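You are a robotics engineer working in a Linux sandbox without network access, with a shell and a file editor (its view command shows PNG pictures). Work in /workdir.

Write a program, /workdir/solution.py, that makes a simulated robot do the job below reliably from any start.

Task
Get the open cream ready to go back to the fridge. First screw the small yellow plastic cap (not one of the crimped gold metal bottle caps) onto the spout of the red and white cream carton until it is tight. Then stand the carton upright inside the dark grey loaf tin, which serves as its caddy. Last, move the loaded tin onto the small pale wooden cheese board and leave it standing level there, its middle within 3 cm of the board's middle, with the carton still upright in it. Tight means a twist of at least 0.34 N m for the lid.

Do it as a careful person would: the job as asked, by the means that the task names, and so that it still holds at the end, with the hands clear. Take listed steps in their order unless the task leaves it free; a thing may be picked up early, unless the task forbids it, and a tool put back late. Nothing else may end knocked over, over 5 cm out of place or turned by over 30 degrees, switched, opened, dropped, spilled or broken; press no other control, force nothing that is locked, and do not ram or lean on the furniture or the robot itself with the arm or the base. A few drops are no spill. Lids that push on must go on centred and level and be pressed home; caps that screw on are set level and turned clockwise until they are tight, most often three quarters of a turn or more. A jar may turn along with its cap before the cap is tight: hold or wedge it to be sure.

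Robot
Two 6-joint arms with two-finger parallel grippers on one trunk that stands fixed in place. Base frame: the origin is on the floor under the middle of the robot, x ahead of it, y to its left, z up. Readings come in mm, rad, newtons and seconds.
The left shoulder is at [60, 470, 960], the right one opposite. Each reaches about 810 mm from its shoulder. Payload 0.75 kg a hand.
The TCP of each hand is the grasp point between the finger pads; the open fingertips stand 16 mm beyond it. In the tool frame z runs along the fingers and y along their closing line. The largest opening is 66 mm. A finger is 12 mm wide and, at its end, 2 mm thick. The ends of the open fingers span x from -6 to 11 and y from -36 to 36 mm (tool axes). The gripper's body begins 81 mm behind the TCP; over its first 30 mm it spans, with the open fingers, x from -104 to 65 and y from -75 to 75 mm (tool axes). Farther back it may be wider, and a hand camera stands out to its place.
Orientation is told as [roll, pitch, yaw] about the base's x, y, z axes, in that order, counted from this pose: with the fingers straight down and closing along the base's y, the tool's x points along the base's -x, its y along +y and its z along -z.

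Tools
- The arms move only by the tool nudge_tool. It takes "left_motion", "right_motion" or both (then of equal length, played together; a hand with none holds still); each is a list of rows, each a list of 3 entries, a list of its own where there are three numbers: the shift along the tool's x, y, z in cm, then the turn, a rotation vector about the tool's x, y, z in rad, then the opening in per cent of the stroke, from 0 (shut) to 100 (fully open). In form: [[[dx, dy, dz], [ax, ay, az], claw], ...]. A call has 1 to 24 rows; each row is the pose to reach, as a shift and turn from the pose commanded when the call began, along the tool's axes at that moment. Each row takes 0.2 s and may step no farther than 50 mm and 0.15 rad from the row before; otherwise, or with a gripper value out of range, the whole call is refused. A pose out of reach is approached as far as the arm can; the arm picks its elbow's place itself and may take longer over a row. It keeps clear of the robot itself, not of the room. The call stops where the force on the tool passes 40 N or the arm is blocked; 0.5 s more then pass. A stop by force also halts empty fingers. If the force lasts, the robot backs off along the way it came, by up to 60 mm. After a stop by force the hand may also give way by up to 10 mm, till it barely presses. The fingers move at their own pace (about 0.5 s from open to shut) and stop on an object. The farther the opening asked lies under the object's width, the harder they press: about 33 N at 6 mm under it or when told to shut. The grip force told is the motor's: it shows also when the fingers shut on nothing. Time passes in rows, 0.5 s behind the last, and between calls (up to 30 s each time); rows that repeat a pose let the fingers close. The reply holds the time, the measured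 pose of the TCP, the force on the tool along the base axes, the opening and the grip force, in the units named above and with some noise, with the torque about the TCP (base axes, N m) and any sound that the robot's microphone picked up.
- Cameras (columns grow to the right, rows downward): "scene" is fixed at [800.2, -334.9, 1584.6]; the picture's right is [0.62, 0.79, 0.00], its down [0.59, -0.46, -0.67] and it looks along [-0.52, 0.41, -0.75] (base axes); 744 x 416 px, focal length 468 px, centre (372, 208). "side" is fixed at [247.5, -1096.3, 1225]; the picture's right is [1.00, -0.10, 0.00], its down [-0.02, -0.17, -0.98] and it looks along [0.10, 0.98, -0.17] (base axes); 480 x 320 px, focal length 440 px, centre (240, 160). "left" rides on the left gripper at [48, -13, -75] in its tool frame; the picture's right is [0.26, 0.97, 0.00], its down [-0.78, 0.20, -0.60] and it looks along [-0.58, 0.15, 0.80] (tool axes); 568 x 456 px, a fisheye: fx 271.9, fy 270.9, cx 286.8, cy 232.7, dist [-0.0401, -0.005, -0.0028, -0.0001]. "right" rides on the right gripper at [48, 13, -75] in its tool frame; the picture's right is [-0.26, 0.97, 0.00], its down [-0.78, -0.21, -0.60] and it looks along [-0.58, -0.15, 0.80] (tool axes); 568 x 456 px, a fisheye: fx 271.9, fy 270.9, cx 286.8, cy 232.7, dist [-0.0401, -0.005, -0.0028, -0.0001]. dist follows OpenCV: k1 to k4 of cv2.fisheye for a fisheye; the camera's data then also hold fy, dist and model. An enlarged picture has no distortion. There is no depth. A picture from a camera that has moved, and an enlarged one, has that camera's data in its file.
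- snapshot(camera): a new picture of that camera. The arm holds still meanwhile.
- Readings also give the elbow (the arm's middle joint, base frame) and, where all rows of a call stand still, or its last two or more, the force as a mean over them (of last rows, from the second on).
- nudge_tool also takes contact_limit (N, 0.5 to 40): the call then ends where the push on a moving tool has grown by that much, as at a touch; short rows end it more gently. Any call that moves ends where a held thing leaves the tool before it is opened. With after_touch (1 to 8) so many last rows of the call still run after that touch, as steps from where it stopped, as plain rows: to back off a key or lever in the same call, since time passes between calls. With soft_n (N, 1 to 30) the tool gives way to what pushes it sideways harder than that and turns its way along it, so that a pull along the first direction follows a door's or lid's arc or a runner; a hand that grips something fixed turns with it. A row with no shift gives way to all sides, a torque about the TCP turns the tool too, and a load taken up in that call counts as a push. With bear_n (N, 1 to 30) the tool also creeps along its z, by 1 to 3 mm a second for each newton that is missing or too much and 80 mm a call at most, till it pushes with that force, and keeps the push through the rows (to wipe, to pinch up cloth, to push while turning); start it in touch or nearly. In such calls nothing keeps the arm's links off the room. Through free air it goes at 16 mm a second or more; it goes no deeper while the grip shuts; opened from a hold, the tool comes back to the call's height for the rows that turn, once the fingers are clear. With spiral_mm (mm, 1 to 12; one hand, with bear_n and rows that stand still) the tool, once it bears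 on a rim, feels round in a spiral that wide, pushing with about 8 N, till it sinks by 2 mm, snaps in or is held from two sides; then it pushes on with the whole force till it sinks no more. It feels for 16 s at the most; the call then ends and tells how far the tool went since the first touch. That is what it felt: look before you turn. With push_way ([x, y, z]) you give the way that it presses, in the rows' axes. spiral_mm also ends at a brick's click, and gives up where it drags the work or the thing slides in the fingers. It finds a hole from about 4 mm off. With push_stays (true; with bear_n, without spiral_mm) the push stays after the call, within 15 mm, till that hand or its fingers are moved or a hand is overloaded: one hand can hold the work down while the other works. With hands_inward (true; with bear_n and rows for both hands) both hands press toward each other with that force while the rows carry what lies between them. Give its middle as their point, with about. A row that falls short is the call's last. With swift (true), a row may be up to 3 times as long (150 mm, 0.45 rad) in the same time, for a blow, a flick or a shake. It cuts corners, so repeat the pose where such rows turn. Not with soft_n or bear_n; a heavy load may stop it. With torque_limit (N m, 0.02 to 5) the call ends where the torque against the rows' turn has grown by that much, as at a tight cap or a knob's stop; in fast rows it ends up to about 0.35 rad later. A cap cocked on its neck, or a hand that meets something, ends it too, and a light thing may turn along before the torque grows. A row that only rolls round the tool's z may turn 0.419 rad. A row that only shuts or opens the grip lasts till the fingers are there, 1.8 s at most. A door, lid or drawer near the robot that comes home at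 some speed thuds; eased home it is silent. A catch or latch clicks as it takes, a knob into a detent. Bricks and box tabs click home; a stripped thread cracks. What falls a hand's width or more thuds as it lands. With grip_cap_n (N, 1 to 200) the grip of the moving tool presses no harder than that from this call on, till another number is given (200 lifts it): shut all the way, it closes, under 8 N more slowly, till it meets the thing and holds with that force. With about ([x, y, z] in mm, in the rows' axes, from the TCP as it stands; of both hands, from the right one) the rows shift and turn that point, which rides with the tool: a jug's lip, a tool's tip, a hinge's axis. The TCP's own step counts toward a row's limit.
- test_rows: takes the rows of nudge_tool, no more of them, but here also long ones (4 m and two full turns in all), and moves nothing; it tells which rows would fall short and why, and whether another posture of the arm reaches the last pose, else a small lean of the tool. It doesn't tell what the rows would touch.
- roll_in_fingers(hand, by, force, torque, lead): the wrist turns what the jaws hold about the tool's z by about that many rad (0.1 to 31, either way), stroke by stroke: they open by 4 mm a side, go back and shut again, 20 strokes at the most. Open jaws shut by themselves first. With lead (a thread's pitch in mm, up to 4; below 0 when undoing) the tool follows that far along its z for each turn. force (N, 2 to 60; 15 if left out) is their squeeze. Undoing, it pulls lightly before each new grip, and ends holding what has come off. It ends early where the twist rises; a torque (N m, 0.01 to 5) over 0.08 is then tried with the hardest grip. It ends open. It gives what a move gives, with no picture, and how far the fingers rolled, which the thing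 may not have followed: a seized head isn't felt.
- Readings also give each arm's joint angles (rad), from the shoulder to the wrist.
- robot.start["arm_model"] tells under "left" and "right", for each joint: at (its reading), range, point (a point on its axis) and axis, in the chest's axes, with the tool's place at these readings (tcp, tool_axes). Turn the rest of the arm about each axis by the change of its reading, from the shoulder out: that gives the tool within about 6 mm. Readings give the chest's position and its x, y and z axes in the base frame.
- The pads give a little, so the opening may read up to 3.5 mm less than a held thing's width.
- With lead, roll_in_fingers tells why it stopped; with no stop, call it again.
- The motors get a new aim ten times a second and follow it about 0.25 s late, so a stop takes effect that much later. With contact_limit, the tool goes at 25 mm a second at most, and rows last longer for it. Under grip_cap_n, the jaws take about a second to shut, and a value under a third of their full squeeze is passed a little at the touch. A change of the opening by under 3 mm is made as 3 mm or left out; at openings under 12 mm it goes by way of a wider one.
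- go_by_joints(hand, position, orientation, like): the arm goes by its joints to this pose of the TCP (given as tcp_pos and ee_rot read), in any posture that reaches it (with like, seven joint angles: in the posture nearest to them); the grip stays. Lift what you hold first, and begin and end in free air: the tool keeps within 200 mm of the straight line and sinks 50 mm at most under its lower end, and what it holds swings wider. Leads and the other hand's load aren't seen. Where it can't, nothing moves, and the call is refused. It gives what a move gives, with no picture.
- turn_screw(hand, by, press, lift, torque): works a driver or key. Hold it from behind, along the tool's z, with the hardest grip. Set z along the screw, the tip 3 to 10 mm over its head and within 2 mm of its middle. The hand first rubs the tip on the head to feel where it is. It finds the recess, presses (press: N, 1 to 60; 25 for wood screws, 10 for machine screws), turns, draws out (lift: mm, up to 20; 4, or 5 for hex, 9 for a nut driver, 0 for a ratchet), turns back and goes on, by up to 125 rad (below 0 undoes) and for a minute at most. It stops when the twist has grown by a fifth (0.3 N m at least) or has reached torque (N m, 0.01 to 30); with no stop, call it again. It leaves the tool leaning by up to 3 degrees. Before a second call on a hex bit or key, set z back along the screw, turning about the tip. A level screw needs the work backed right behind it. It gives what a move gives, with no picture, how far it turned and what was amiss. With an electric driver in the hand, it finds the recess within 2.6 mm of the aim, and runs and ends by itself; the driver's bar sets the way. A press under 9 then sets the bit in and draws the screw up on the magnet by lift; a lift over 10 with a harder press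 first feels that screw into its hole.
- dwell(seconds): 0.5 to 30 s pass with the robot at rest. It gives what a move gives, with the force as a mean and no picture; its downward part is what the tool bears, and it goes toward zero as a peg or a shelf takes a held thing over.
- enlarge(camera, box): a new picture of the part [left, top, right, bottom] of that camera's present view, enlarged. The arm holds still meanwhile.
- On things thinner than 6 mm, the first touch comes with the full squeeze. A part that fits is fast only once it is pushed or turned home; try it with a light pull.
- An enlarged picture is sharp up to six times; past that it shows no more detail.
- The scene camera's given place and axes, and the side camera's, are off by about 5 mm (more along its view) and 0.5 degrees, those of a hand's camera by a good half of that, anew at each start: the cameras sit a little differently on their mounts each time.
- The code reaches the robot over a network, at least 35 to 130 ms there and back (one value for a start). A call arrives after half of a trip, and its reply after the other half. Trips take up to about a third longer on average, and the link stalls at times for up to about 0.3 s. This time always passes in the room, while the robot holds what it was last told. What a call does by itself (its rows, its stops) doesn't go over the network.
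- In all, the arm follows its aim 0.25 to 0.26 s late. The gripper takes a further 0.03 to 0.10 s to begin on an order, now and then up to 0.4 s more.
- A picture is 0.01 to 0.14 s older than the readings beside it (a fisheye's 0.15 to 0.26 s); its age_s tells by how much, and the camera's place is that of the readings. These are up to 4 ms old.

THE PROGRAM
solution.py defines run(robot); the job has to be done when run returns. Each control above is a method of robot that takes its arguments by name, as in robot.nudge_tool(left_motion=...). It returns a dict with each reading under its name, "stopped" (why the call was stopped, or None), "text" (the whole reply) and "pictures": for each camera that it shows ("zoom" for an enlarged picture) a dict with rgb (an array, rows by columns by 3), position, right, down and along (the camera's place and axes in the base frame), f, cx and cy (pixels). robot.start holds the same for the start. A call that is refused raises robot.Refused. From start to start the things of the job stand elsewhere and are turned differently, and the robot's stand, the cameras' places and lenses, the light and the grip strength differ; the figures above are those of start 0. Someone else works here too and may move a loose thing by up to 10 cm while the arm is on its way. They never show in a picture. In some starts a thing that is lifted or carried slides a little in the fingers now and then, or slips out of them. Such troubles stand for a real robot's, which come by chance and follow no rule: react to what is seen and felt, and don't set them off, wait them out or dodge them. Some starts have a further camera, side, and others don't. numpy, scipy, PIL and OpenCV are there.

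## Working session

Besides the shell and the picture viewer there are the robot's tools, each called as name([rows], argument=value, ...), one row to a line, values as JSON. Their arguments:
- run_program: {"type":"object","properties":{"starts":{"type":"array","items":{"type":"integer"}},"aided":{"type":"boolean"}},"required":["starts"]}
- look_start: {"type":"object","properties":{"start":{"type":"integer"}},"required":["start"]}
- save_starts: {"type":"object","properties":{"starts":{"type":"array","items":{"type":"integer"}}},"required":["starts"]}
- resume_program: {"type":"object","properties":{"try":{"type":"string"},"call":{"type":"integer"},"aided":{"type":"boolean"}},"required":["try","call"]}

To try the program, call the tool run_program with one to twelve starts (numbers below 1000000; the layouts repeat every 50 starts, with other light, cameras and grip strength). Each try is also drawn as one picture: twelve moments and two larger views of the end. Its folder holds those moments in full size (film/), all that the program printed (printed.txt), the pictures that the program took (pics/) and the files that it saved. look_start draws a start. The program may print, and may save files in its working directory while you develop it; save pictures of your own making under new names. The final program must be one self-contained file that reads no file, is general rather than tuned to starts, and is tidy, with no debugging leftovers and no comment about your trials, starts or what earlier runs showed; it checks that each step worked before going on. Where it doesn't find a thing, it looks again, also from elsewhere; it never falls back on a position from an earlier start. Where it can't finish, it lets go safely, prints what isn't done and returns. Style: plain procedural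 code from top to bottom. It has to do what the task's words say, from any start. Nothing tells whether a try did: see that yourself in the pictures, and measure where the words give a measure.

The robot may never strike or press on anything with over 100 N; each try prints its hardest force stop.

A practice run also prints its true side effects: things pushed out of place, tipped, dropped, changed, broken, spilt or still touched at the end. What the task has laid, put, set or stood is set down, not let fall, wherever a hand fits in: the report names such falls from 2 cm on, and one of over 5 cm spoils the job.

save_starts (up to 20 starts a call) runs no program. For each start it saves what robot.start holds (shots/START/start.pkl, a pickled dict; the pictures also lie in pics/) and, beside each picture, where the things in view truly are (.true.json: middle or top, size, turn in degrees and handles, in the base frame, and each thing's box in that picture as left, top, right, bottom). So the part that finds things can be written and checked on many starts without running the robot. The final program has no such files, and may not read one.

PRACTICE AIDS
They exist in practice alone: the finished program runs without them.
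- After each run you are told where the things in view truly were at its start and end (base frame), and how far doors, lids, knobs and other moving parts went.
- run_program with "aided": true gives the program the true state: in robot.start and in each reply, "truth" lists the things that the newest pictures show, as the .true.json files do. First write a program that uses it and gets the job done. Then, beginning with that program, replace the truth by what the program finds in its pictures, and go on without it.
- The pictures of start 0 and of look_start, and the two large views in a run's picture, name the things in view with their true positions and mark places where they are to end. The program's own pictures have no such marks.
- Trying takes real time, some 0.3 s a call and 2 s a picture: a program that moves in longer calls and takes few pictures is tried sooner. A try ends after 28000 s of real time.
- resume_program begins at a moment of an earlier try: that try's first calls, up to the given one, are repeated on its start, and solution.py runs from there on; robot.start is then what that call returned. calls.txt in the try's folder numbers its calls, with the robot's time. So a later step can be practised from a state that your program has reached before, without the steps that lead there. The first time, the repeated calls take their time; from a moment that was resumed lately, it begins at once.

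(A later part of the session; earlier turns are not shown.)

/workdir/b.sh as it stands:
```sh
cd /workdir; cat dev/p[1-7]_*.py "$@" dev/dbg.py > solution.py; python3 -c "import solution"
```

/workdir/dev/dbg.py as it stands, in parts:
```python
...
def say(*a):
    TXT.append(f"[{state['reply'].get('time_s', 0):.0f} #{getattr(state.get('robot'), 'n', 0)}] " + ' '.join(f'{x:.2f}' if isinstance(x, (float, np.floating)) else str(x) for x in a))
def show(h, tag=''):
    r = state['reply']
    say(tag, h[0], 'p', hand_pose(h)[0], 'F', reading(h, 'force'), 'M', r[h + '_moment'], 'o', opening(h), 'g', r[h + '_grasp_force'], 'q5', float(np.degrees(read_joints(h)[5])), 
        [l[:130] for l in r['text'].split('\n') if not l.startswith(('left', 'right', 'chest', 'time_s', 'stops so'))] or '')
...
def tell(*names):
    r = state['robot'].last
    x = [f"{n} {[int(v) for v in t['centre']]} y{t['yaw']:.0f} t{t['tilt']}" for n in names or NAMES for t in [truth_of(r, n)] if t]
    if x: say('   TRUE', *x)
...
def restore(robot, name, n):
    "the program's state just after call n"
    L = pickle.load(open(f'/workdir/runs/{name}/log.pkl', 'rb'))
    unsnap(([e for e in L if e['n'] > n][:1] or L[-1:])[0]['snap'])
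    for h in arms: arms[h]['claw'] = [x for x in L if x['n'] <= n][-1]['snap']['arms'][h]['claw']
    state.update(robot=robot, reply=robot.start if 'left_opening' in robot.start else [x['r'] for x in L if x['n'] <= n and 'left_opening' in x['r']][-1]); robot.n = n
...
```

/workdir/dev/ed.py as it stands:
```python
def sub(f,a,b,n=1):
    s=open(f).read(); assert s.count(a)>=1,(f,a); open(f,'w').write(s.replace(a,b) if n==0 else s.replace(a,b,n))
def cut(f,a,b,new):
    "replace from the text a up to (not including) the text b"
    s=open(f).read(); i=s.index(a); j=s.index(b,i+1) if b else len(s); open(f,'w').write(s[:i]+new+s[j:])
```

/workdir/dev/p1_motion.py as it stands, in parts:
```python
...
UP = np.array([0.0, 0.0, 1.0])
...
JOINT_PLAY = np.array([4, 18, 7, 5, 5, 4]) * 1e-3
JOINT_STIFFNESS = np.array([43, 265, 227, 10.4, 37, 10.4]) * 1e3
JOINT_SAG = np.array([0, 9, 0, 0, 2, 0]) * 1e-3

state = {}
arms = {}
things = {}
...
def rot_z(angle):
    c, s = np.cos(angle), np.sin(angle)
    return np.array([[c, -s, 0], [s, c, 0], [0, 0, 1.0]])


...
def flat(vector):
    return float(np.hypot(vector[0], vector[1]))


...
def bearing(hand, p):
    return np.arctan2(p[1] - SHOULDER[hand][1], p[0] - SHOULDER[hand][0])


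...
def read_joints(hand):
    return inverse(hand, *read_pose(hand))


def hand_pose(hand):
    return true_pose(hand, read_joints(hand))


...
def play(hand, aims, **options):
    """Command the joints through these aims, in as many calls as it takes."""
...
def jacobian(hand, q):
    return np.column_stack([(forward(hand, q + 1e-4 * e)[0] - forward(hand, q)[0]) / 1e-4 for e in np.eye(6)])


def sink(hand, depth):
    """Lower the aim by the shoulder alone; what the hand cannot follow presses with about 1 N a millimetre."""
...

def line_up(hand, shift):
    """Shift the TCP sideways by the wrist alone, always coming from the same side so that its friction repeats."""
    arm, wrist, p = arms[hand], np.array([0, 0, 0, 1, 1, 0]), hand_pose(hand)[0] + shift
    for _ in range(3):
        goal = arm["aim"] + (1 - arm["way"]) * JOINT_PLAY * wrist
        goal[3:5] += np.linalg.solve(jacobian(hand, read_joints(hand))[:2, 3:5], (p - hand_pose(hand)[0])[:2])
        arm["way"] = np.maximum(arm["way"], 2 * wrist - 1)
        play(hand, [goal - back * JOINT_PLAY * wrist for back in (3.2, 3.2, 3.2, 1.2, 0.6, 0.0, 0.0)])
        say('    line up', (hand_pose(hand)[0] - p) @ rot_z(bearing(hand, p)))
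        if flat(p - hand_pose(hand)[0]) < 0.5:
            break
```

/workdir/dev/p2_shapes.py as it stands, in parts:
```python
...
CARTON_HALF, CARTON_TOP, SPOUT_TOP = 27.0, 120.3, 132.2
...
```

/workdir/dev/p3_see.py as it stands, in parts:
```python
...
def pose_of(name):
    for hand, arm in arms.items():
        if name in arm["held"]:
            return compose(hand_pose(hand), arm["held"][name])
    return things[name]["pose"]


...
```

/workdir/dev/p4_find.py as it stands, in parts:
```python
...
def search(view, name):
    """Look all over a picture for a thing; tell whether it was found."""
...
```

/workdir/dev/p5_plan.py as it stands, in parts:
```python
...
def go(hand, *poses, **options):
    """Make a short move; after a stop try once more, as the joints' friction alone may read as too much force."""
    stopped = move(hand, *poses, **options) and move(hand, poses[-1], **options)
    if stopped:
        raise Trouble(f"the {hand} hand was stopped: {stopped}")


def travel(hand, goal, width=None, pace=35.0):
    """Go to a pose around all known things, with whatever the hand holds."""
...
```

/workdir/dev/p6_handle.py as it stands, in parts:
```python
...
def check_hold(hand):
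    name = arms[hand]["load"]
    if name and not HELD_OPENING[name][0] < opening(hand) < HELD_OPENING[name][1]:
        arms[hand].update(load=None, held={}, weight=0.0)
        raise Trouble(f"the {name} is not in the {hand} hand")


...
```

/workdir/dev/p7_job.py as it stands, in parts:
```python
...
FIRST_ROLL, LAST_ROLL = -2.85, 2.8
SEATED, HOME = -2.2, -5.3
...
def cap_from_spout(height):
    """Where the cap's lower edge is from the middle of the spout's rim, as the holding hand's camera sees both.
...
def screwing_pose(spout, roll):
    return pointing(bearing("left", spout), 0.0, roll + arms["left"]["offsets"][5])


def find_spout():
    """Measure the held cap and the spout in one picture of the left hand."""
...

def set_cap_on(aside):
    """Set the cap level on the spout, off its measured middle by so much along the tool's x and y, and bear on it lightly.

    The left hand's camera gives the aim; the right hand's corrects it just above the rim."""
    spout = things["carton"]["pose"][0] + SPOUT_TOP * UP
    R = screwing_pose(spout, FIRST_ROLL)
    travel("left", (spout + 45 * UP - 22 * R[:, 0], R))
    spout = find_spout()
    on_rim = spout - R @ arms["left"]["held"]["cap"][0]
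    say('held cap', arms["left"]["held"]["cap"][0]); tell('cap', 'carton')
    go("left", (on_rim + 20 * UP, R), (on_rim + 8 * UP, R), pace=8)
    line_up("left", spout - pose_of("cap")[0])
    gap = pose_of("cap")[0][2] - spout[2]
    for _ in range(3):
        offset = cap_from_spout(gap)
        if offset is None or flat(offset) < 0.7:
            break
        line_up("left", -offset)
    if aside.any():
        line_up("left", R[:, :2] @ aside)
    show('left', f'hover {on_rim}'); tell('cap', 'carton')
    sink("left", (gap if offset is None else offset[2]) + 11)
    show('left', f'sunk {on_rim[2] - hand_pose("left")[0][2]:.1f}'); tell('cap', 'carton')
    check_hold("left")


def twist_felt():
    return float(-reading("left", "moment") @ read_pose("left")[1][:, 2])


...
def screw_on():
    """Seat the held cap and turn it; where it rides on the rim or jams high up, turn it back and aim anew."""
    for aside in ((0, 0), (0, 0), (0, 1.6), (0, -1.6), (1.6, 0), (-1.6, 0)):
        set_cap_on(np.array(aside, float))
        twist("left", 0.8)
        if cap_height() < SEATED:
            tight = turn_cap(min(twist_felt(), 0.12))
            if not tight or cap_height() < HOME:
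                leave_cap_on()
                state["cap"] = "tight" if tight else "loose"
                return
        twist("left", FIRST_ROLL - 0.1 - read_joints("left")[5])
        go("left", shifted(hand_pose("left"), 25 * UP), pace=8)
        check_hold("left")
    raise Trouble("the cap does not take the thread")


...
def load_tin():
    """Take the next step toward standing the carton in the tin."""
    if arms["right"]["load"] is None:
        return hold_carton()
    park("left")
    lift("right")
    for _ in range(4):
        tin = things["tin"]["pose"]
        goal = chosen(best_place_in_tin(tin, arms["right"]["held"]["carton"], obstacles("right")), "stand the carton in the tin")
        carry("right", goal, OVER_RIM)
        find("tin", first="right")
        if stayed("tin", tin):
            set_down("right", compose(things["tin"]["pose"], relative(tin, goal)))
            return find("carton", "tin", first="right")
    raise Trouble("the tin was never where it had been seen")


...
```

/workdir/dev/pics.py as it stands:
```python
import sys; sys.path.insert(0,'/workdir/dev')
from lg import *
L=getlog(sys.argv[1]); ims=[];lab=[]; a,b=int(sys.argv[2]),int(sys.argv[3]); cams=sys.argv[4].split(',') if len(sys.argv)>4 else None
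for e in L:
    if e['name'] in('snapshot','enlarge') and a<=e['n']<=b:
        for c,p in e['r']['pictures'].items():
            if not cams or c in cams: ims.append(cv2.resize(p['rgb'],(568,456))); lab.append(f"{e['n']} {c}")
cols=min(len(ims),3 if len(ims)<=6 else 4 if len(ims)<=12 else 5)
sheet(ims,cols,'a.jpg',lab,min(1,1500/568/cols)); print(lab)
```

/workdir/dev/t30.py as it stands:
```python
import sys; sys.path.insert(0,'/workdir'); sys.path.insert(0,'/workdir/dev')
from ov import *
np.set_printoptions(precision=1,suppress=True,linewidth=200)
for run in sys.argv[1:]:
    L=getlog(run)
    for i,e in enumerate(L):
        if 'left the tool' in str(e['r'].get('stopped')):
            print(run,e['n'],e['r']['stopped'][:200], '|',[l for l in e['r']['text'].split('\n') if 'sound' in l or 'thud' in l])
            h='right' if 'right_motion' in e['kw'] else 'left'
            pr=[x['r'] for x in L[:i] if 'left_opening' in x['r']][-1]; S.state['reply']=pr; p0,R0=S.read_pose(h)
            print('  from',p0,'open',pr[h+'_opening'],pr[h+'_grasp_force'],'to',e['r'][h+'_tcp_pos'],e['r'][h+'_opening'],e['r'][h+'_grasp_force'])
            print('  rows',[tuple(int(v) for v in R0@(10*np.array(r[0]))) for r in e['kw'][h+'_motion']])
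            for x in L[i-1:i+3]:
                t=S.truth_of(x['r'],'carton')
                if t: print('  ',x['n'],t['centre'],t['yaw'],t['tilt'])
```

resume_program(try="026_start2", call=75, aided=true)

```text
start 2: the program ran to its end; ended at 128 s after 3 calls; force stops 0; side effects: cream carton was dropped, not set down; light cream carton was let fall 6 cm into its place; picture: runs/027_start2/film.png
truly, at the start (base frame, mm): light cream carton middle [411.0, 125.0, 926.0], turned 130.0 degrees; loaf tin top [373.0, -174.0, 864.0], turned 90.0 degrees; loaf tin middle [373.0, -174.0, 895.0], turned 90.0 degrees; cheese board middle [525.0, -53.0, 872.0], turned 90.0 degrees; lid middle [420.0, 207.0, 865.0], turned 90.0 degrees; butter dish middle [650.0, 67.0, 872.0], turned 90.0 degrees
truly, at the end (base frame, mm): light cream carton middle [373.0, 119.0, 926.0], turned 119.0 degrees; loaf tin top [373.0, -174.0, 864.0], turned 90.0 degrees; loaf tin middle [373.0, -174.0, 895.0], turned 90.0 degrees; cheese board middle [525.0, -53.0, 872.0], turned 90.0 degrees; lid middle [373.0, 119.0, 991.0], turned -150.0 degrees; butter dish middle [650.0, 67.0, 872.0], turned 90.0 degrees; endive leaf middle [670.0, -71.0, 865.0], turned 148.0 degrees; cream jug middle [780.0, 164.0, 910.0], turned 90.0 degrees
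5, in carry
    travel(hand, shifted(tool_at(hand, goal), clearance * UP), pace=7)
    ~~~~~~^^^^^^^^^^^^^^^^^^^^^^^^^^^^^^^^^^^^^^^^^^^^^^^^^^^^^^^^^^^^
  File "solution.py", line 984, in travel
    check_hold(hand)
    ~~~~~~~~~~^^^^^^
  File "solution.py", line 1247, in check_hold
    raise Trouble(f"the {name} is not in the {hand} hand")
<run_path>.Trouble: the carton is not in the right hand
```

```bash
cd /workdir; cut -c1-200 runs/027_start2/trace.txt | head -20; python3 dev/t30.py 027 | grep -v rows
```

```text
[124 #76] lifted r p [359.3 118.2 952.8] F [ 1.2  6.5 -6.6] M [-0.04, 0.03, -0.39] o 53.70 g 13.40 q5 -76.02 
[124 #76]    TRUE carton [370, 122, 933] y119 t1
[124 #77]   load carton 0.49 moved [-0.1  0.1 -0. ] [-0.4  0.1  0.3] tilt [0.3 0.3]
[124 #78] STOPPED stopped in row 15 (right hand): the held thing left the tool; the commanded pose is now the measured one
[128 #78] end r p [ 360.7  114.3 1039.1] F [ -5.2 -18.5  -2.6] M [-0.15, -0.15, -0.3] o 36.20 g 0.10 q5 -92.03 ['stopped in row 15 (right hand): the held thing left the tool; the commanded pose is now
[128 #78]    TRUE cap [373, 119, 991] y-150 t0 carton [373, 119, 926] y119 t0 tin [373, -174, 895] y90 t0 board [525, -53, 872] y90 t0
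Traceback (most recent call last):
  File "solution.py", line 1763, in run
    try: _run(Spy(robot))
         ~~~~^^^^^^^^^^^^
  File "solution.py", line 1702, in run
    load_tin()
    ~~~~~~~~^^
  File "solution.py", line 1563, in load_tin
    carry("right", goal, OVER_RIM)
    ~~~~~^^^^^^^^^^^^^^^^^^^^^^^^^
  File "solution.py", line 1695, in carry
    travel(hand, shifted(tool_at(hand, goal), clearance * UP), pace=7)
    ~~~~~~^^^^^^^^^^^^^^^^^^^^^^^^^^^^^^^^^^^^^^^^^^^^^^^^^^^^^^^^^^^^
  File "solution.py", line 984, in travel
027 78 stopped in row 15 (right hand): the held thing left the tool; the commanded pose is now the measured one | []
  from [340.6 129.2 954.3] open 53.7 13.4 to [343.2, 123.9, 1042.9] 36.2 0.1
   77 [370.0, 122.0, 933.0] 119.0 1
   78 [373.0, 119.0, 926.0] 119.0 0
```

```bash
cd /workdir; cat > dev/t31.py <<'E'
import sys,re,glob
import numpy as np
np.set_printoptions(precision=1,suppress=True,linewidth=200)
def nums(s): return [float(x) for x in re.findall(r'-?\d+\.?\d*',s)]
for d in sorted(glob.glob(f'runs/{sys.argv[1]}*')):
    Ls=open(d+'/trace.txt').read().split('\n'); out=''
    for a,b in zip(Ls,Ls[1:]):
        tag=None
        if 'hover' in a: tag='hover'
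        elif '] sunk' in a: tag='sunk'
        elif 'cap from spout' in a and last=='sunk': tag='tw'
        elif 'held cap' in a: out+='\n  held '+a.split('held cap')[1].strip()+' '; last=None
        if tag:
            last=tag
            m=re.search(r'cap (\[.*?\]) y\S+ t(\d+) carton (\[.*?\]) y\S+ t(\d+)',b)
            if m:
                c,k=np.array(nums(m.group(1))),np.array(nums(m.group(3)))
                be=np.arctan2(k[1]-470,k[0]-60); e=c-k; rad=e[0]*np.cos(be)+e[1]*np.sin(be); tan=-e[0]*np.sin(be)+e[1]*np.cos(be)
                out+=f'{tag} r{rad:.1f} t{tan:.1f} z{e[2]-71.4:.0f} tilt{m.group(2)}/{m.group(4)} | '
    print(d[9:],out)
E
python3 dev/t31.py 026
```

```text
start0 
  held [ 2.9 -0.2 14.4] hover r-0.8 t0.6 z5 tilt1/1 | sunk r0.0 t0.0 z1 tilt1/0 | tw r0.0 t0.0 z-4 tilt0/0 | 
start12 
  held [ 1.3  0.1 15.6] hover r-2.0 t-0.9 z6 tilt0/1 | sunk r0.0 t0.0 z-4 tilt0/0 | tw r0.6 t0.8 z-4 tilt1/0 | 
start13 
  held [ 3.   0.2 16.5] hover r0.0 t0.0 z8 tilt2/1 | sunk r0.6 t0.8 z1 tilt0/0 | tw r0.5 t-2.8 z1 tilt0/0 | 
  held [ 3.4 -0.  15.2] hover r-1.4 t-0.3 z6 tilt0/1 | sunk r-0.3 t1.4 z1 tilt1/0 | tw r1.6 t-1.1 z1 tilt1/1 | 
  held [ 1.6  0.  14.5] hover r-0.9 t-3.0 z6 tilt2/0 | sunk r-0.3 t-2.2 z2 tilt2/0 | tw r-2.5 t1.7 z2 tilt1/2 | 
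  held [ 1.5  0.1 14.6] hover r-0.3 t1.4 z8 tilt1/0 | sunk r0.3 t2.2 z1 tilt1/0 | tw r3.0 t-0.9 z1 tilt1/0 | 
  held [-0.8  0.2 14.4] hover r2.5 t-1.7 z9 tilt3/1 | sunk r2.5 t-1.7 z1 tilt1/0 | tw r3.0 t-4.5 z1 tilt1/1 | 
  held [-1.1  0.5 13.9] hover r-3.0 t0.9 z9 tilt1/0 | sunk r-1.1 t2.0 z1 tilt1/0 | tw r2.0 t1.1 z1 tilt1/0 | 
  held [ 1.2  0.  18.1] hover r-1.4 t-0.3 z5 tilt1/0 | sunk r0.0 t0.0 z-4 tilt0/0 | tw r0.0 t0.0 z-4 tilt0/0 | 
start14 
  held [ 1.3  0.1 19.9] hover r-0.2 t1.4 z5 tilt4/0 | sunk r0.4 t2.2 z-0 tilt0/0 | tw r1.4 t0.2 z-4 tilt1/1 | 
start15 
  held [ 0.7 -0.3 19.1] hover r0.0 t0.0 z5 tilt4/0 | sunk r0.8 t-0.7 z-4 tilt0/0 | tw r0.7 t0.8 z-4 tilt1/0 | 
start16 
  held [ 1.3 -0.1 16.4] hover r-0.6 t2.1 z4 tilt1/0 | sunk r-0.6 t2.1 z1 tilt1/0 | tw r4.2 t-0.2 z1 tilt0/0 | 
  held [ 1.5 -0.2 16. ] hover r0.0 t0.0 z2 tilt1/0 | sunk r-0.6 t2.1 z1 tilt1/0 | tw r2.0 t-2.2 z2 tilt1/0 | 
  held [-1.1 -0.3 18.2] hover r0.7 t-0.7 z6 tilt1/1 | sunk r2.1 t-0.8 z1 tilt2/1 | tw r2.8 t-0.1 z-3 tilt6/1 | 
start17 
  held [ 2.   0.2 15.3] hover r-3.6 t0.3 z5 tilt0/0 | sunk r-2.2 t0.5 z1 tilt1/0 | tw r-0.5 t4.2 z1 tilt0/0 | 
  held [ 1.8  0.2 15.4] hover r0.2 t-1.4 z8 tilt2/1 | sunk r0.8 t-0.6 z-4 tilt0/0 | tw r0.6 t0.8 z-4 tilt1/0 | 
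start18 
  held [ 1.7  0.1 15.2] hover r0.0 t0.0 z5 tilt1/1 | sunk r-0.2 t1.4 z1 tilt0/1 | tw r2.2 t-0.4 z-0 tilt0/0 | 
  held [-2.2  0.4 14.6] hover r-0.2 t1.4 z7 tilt2/1 | sunk r0.4 t2.2 z1 tilt1/0 | tw r1.4 t0.2 z-4 tilt1/1 | 
start19 
start2 
  held [ 2.4 -0.  15.6] hover r1.3 t1.5 z6 tilt0/0 | sunk r0.7 t0.7 z-4 tilt1/0 | tw r0.0 t0.0 z-4 tilt1/1 | 
start3 
  held [ 0.9  0.1 18.1] hover r0.0 t0.0 z8 tilt1/0 | sunk r0.7 t-0.7 z-4 tilt0/0 | tw r1.4 t0.0 z-4 tilt1/0 | 
start9 
  held [ 0.7  0.1 15.4] hover r0.7 t0.7 z3 tilt1/0 | sunk r0.0 t0.0 z-4 tilt0/0 | tw r0.0 t0.0 z-4 tilt0/0 | 
```

```bash
cd /workdir; cat > dev/t32.py <<'E'
import sys,re,glob
import numpy as np
def nums(s): return [float(x) for x in re.findall(r'-?\d+\.?\d*',s)]
err=[]
for d in sorted(glob.glob(f'runs/{sys.argv[1]}*')):
    Ls=open(d+'/trace.txt').read().split('\n'); out=''
    for a,b in zip(Ls,Ls[1:]):
        if 'line up' in a: v=nums(a.split('line up')[1]); out+=f' L({v[0]:.1f},{v[1]:.1f})'
        elif 'cap from spout' in a:
            m=re.search(r'cap (\[.*?\]) y\S+ t(\d+) carton (\[.*?\]) y\S+ t(\d+)',b); v=nums(a.split('spout')[1])
            if m and v[1]>1.5:
                e=np.array(nums(m.group(1)))-np.array(nums(m.group(3))); t=e[:2]@v[5:7]
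                out+=f' [{v[0]:.1f}|{t:.1f}]'; err.append(v[0]-t)
        elif 'hover' in a: out+='\n      '
    print(d[9:],out.rstrip()[:600])
print(np.mean(err),np.std(err))
E
python3 dev/t32.py 026
```

```text
start0  L(1.5,0.8) L(-1.2,-0.4) L(-0.4,0.2) [2.3|3.6] L(0.7,-0.4) L(-0.7,0.3) L(0.4,0.6) [-0.5|0.8]
start12  L(-0.0,1.4) L(-1.0,0.2) L(0.7,-0.7) [-1.1|0.0] L(-0.4,0.6) L(0.1,-0.6) L(-0.0,0.5) [0.3|2.1]
start13  L(0.9,0.3) L(-0.5,0.9) L(-0.4,0.2) [2.5|2.2] L(0.0,0.5) [-0.3|0.0]
       L(-0.2,0.6) L(0.1,0.4) [1.5|2.2] L(-0.1,-0.6) L(-0.2,0.3) [0.2|1.3]
       L(0.3,1.0) L(0.4,0.4) L(-0.3,-0.4) [1.7|2.2] L(-0.7,-0.1) L(-0.7,-0.2) L(0.4,0.2) [-0.2|0.0] L(-0.6,-0.1) L(0.1,1.1) L(0.1,-1.1)
       [3.1|2.7] L(0.5,1.1) L(0.2,0.2) [1.9|2.2] L(0.1,0.0) [-0.0|0.0] L(-1.5,0.2) L(1.3,0.0) L(-1.1,-0.2)
       L(-0.1,-0.1) [1.3|1.7] L(-0.1,1.1) L(-0.5,0.3) L(0.6,0.8) [1.0|0.0] L(-0.9,0.0) L(-0.2,-0.3) [-0.1|-0.9] L(0.8,0.2) L(0.6,0.2) L(-0.3,0.0)
       L(-0.2,-0.8) L(0.6,1.3) L(-1.5,0.1) [2.9|2.2] L(1.4,0.1) L(-0
start14  L(-0.1,0.3) [1.7|1.4] L(-0.1,0.5) L(-0.6,1.3) L(0.7,-0.3) [-0.8|-0.7] L(2.0,-0.7) L(-1.7,-0.7) L(1.3,1.0) [-1.7|-1.4] L(-1.3,0.1) L(-0.0,0.4)
start15  L(0.1,1.4) L(0.4,-0.4) L(-0.4,0.4) [1.2|1.8] L(1.7,-0.9) L(-0.2,0.8) L(-0.8,-0.3) [1.0|1.3] L(-1.1,0.4) L(0.8,-0.2) L(0.1,0.4) [-0.5|0.0]
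start16  L(-0.3,1.5) L(0.1,-0.6) L(1.0,0.4) [0.8|0.9] L(-1.0,-0.1) L(0.7,-0.8) L(-0.4,1.6) [0.2|0.1]
       L(0.7,0.9) L(-1.8,0.2) L(0.9,1.1) L(-1.4,-0.1) L(1.6,-0.0) L(-0.9,0.2) L(-1.0,-0.2) L(1.1,-0.5) L(-0.3,-0.9) [0.3|0.0]
       L(-0.0,0.8) L(0.1,0.1) [3.6|2.8] L(-0.6,0.2) L(-0.4,-0.9) L(0.5,-0.6) [-0.9|-0.9] L(-1.0,0.6) L(0.4,1.1) L(0.6,-0.2) [0.1|-1.4] L(0.4,-0.6) L(-1.1,-0.4) L(0.4,0.9)
       L(0.3,0.1)
start17  L(-1.0,0.7) L(-0.2,0.2) [1.6|2.1] L(1.1,0.4) L(-1.5,-0.4) L(0.6,0.1) [-1.1|-0.7] L(0.6,-0.2) L(-0.9,0.9) L(1.9,-0.3) [-2.2|-1.4] L(-1.5,-0.1) L(1.2,0.6) L(-1.9,-0.0)
       [0.8|0.0] L(-0.4,0.7) L(0.9,0.1) L(-0.2,-0.5) [1.4|1.4] L(0.9,0.8) L(-1.3,0.4) L(-0.1,-1.1) [-0.1|0.0]
start18  L(-0.9,1.4) L(-0.2,0.6) L(1.3,-0.6) [-0.4|0.0]
       L(-0.5,0.6) L(0.2,-0.1) [1.3|0.5] L(-0.1,0.3) [-0.3|-0.4]
start19 
start2  L(-0.1,0.1) [1.4|0.7] L(-0.9,0.2) L(2.0,0.3) L(-0.6,0.3) [0.8|0.7] L(-0.7,-0.2) L(-0.4,0.7) L(2.0,0.2) [-2.2|-2.1] L(-0.8,0.2) L(-0.1,-0.9) L(0.8,-0.0)
start3  L(-0.6,1.4) L(0.3,-0.3) [1.6|0.6] L(0.1,0.4) [-1.5|-0.8] L(0.9,-0.2) L(-1.4,-0.2) L(0.4,0.6) [0.5|0.0]
start9  L(0.1,0.6) L(-0.5,-0.2) L(-0.4,0.4) [2.6|2.0] L(-0.0,1.0) L(0.1,-0.1) [-0.2|-0.8]
-0.03200000000000003 0.73183331435512
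```

```bash
cd /workdir; grep -n "held cap" runs/026_start13/trace.txt | head -2; cat > dev/x10.py <<'E'


def stir(hand):
    """Circle with the wrist in a widening spiral, so that a cap which rests on the rim finds its way down."""
    arm, wrist = arms[hand], np.array([0, 0, 0, 1, 1, 0])
    middle = arm["aim"] - arm["way"] * JOINT_PLAY * wrist
    arm["way"] = arm["way"] * (1 - wrist)
    turns = np.arange(1, 23) / 7
    play(hand, [middle + (0.3 + 0.25 * t) * np.array([0, 0, 0, 0.038 * np.cos(2 * np.pi * t), 0.024 * np.sin(2 * np.pi * t), 0])
                for t in turns] + [middle, middle])


def run(robot):
    restore(robot, '026_start13', 37)
    spout = things["carton"]["pose"][0] + SPOUT_TOP * UP
    R = screwing_pose(spout, FIRST_ROLL)
    travel("left", (spout + 45 * UP - 22 * R[:, 0], R))
    spout = find_spout()
    on_rim = spout - R @ arms["left"]["held"]["cap"][0]
    centre = None
    for aside in ((0, 2.2), (0, -2.2), (2.2, 0), (-2.2, 0), (2, 2), (-2, -2), (0, 3.3), (3.3, 0)):
        go("left", (on_rim + 20 * UP, R), (on_rim + 8 * UP, R), pace=8)
        line_up("left", spout - pose_of("cap")[0])
        offset = cap_from_spout(pose_of("cap")[0][2] - spout[2])
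        line_up("left", R[:, :2] @ aside - offset)
        say('held cap', aside)
        show('left', f'hover'); tell('cap', 'carton')
        sink("left", offset[2] + 3.5)
        show('left', f'sunk'); tell('cap', 'carton')
        stir("left")
        cap_from_spout(-2.0)
E
sh b.sh dev/x10.py; sed -n 35,40p runs/026_start13/calls.txt
```

```text
40:[70 #39] held cap [ 3.   0.2 16.5]
61:[91 #53] held cap [ 3.4 -0.  15.2]
35 62.2 s nudge_tool
36 63.4 s nudge_tool
37 64.4 s nudge_tool
38 69.6 s nudge_tool
39 69.7 s snapshot
40 72.2 s nudge_tool
```

resume_program(try="026_start13", call=37, aided=true)

```text
start 13: the program ran to its end; ended at 224 s after 79 calls; force stops 0; side effects: cream carton is still touched; cream carton/cap is still touched; picture: runs/028_start13/film.png
truly, at the start (base frame, mm): light cream carton middle [438.0, 99.0, 926.0], turned 24.0 degrees; loaf tin top [349.0, -192.0, 864.0], turned 90.0 degrees; loaf tin middle [349.0, -192.0, 895.0], turned 90.0 degrees; cheese board middle [498.0, -90.0, 872.0], turned 90.0 degrees; kitchen scale tare button middle [615.0, 756.0, 879.0], slid to -0.0 (shut 0.0, open 2.0); kitchen scale middle [670.0, 670.0, 869.0], turned 180.0 degrees; lid middle [393.0, 170.0, 865.0], turned 90.0 degrees
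truly, at the end (base frame, mm): light cream carton middle [329.0, 78.0, 927.0], turned 14.0 degrees; loaf tin middle [349.0, -192.0, 895.0], turned 90.0 degrees; cheese board middle [498.0, -90.0, 872.0], turned 90.0 degrees; lid middle [331.0, 74.0, 999.0], turned 180.0 degrees; butter dish middle [623.0, 30.0, 872.0], turned 90.0 degrees; endive leaf middle [643.0, -108.0, 865.0], turned 148.0 degrees; cream jug middle [753.0, 127.0, 910.0], turned 90.0 degrees; endive leaf middle [673.0, -175.0, 865.0], turned 170.0 degrees
truly, parts that move: kitchen scale tare button slides from 0 (shut) to 2 (open) mm: -0 at the start, -0 to -0 on the way, -0 at the end
```

```bash
cd /workdir; python3 dev/t31.py 028; grep -E "Trace|Error|Trouble|STOP" runs/028*/trace.txt | head
```

```text
Traceback (most recent call last):
  File "/workdir/dev/t31.py", line 11, in <module>
    elif 'cap from spout' in a and last=='sunk': tag='tw'
                                   ^^^^
NameError: name 'last' is not defined. Did you mean: 'list'?
```

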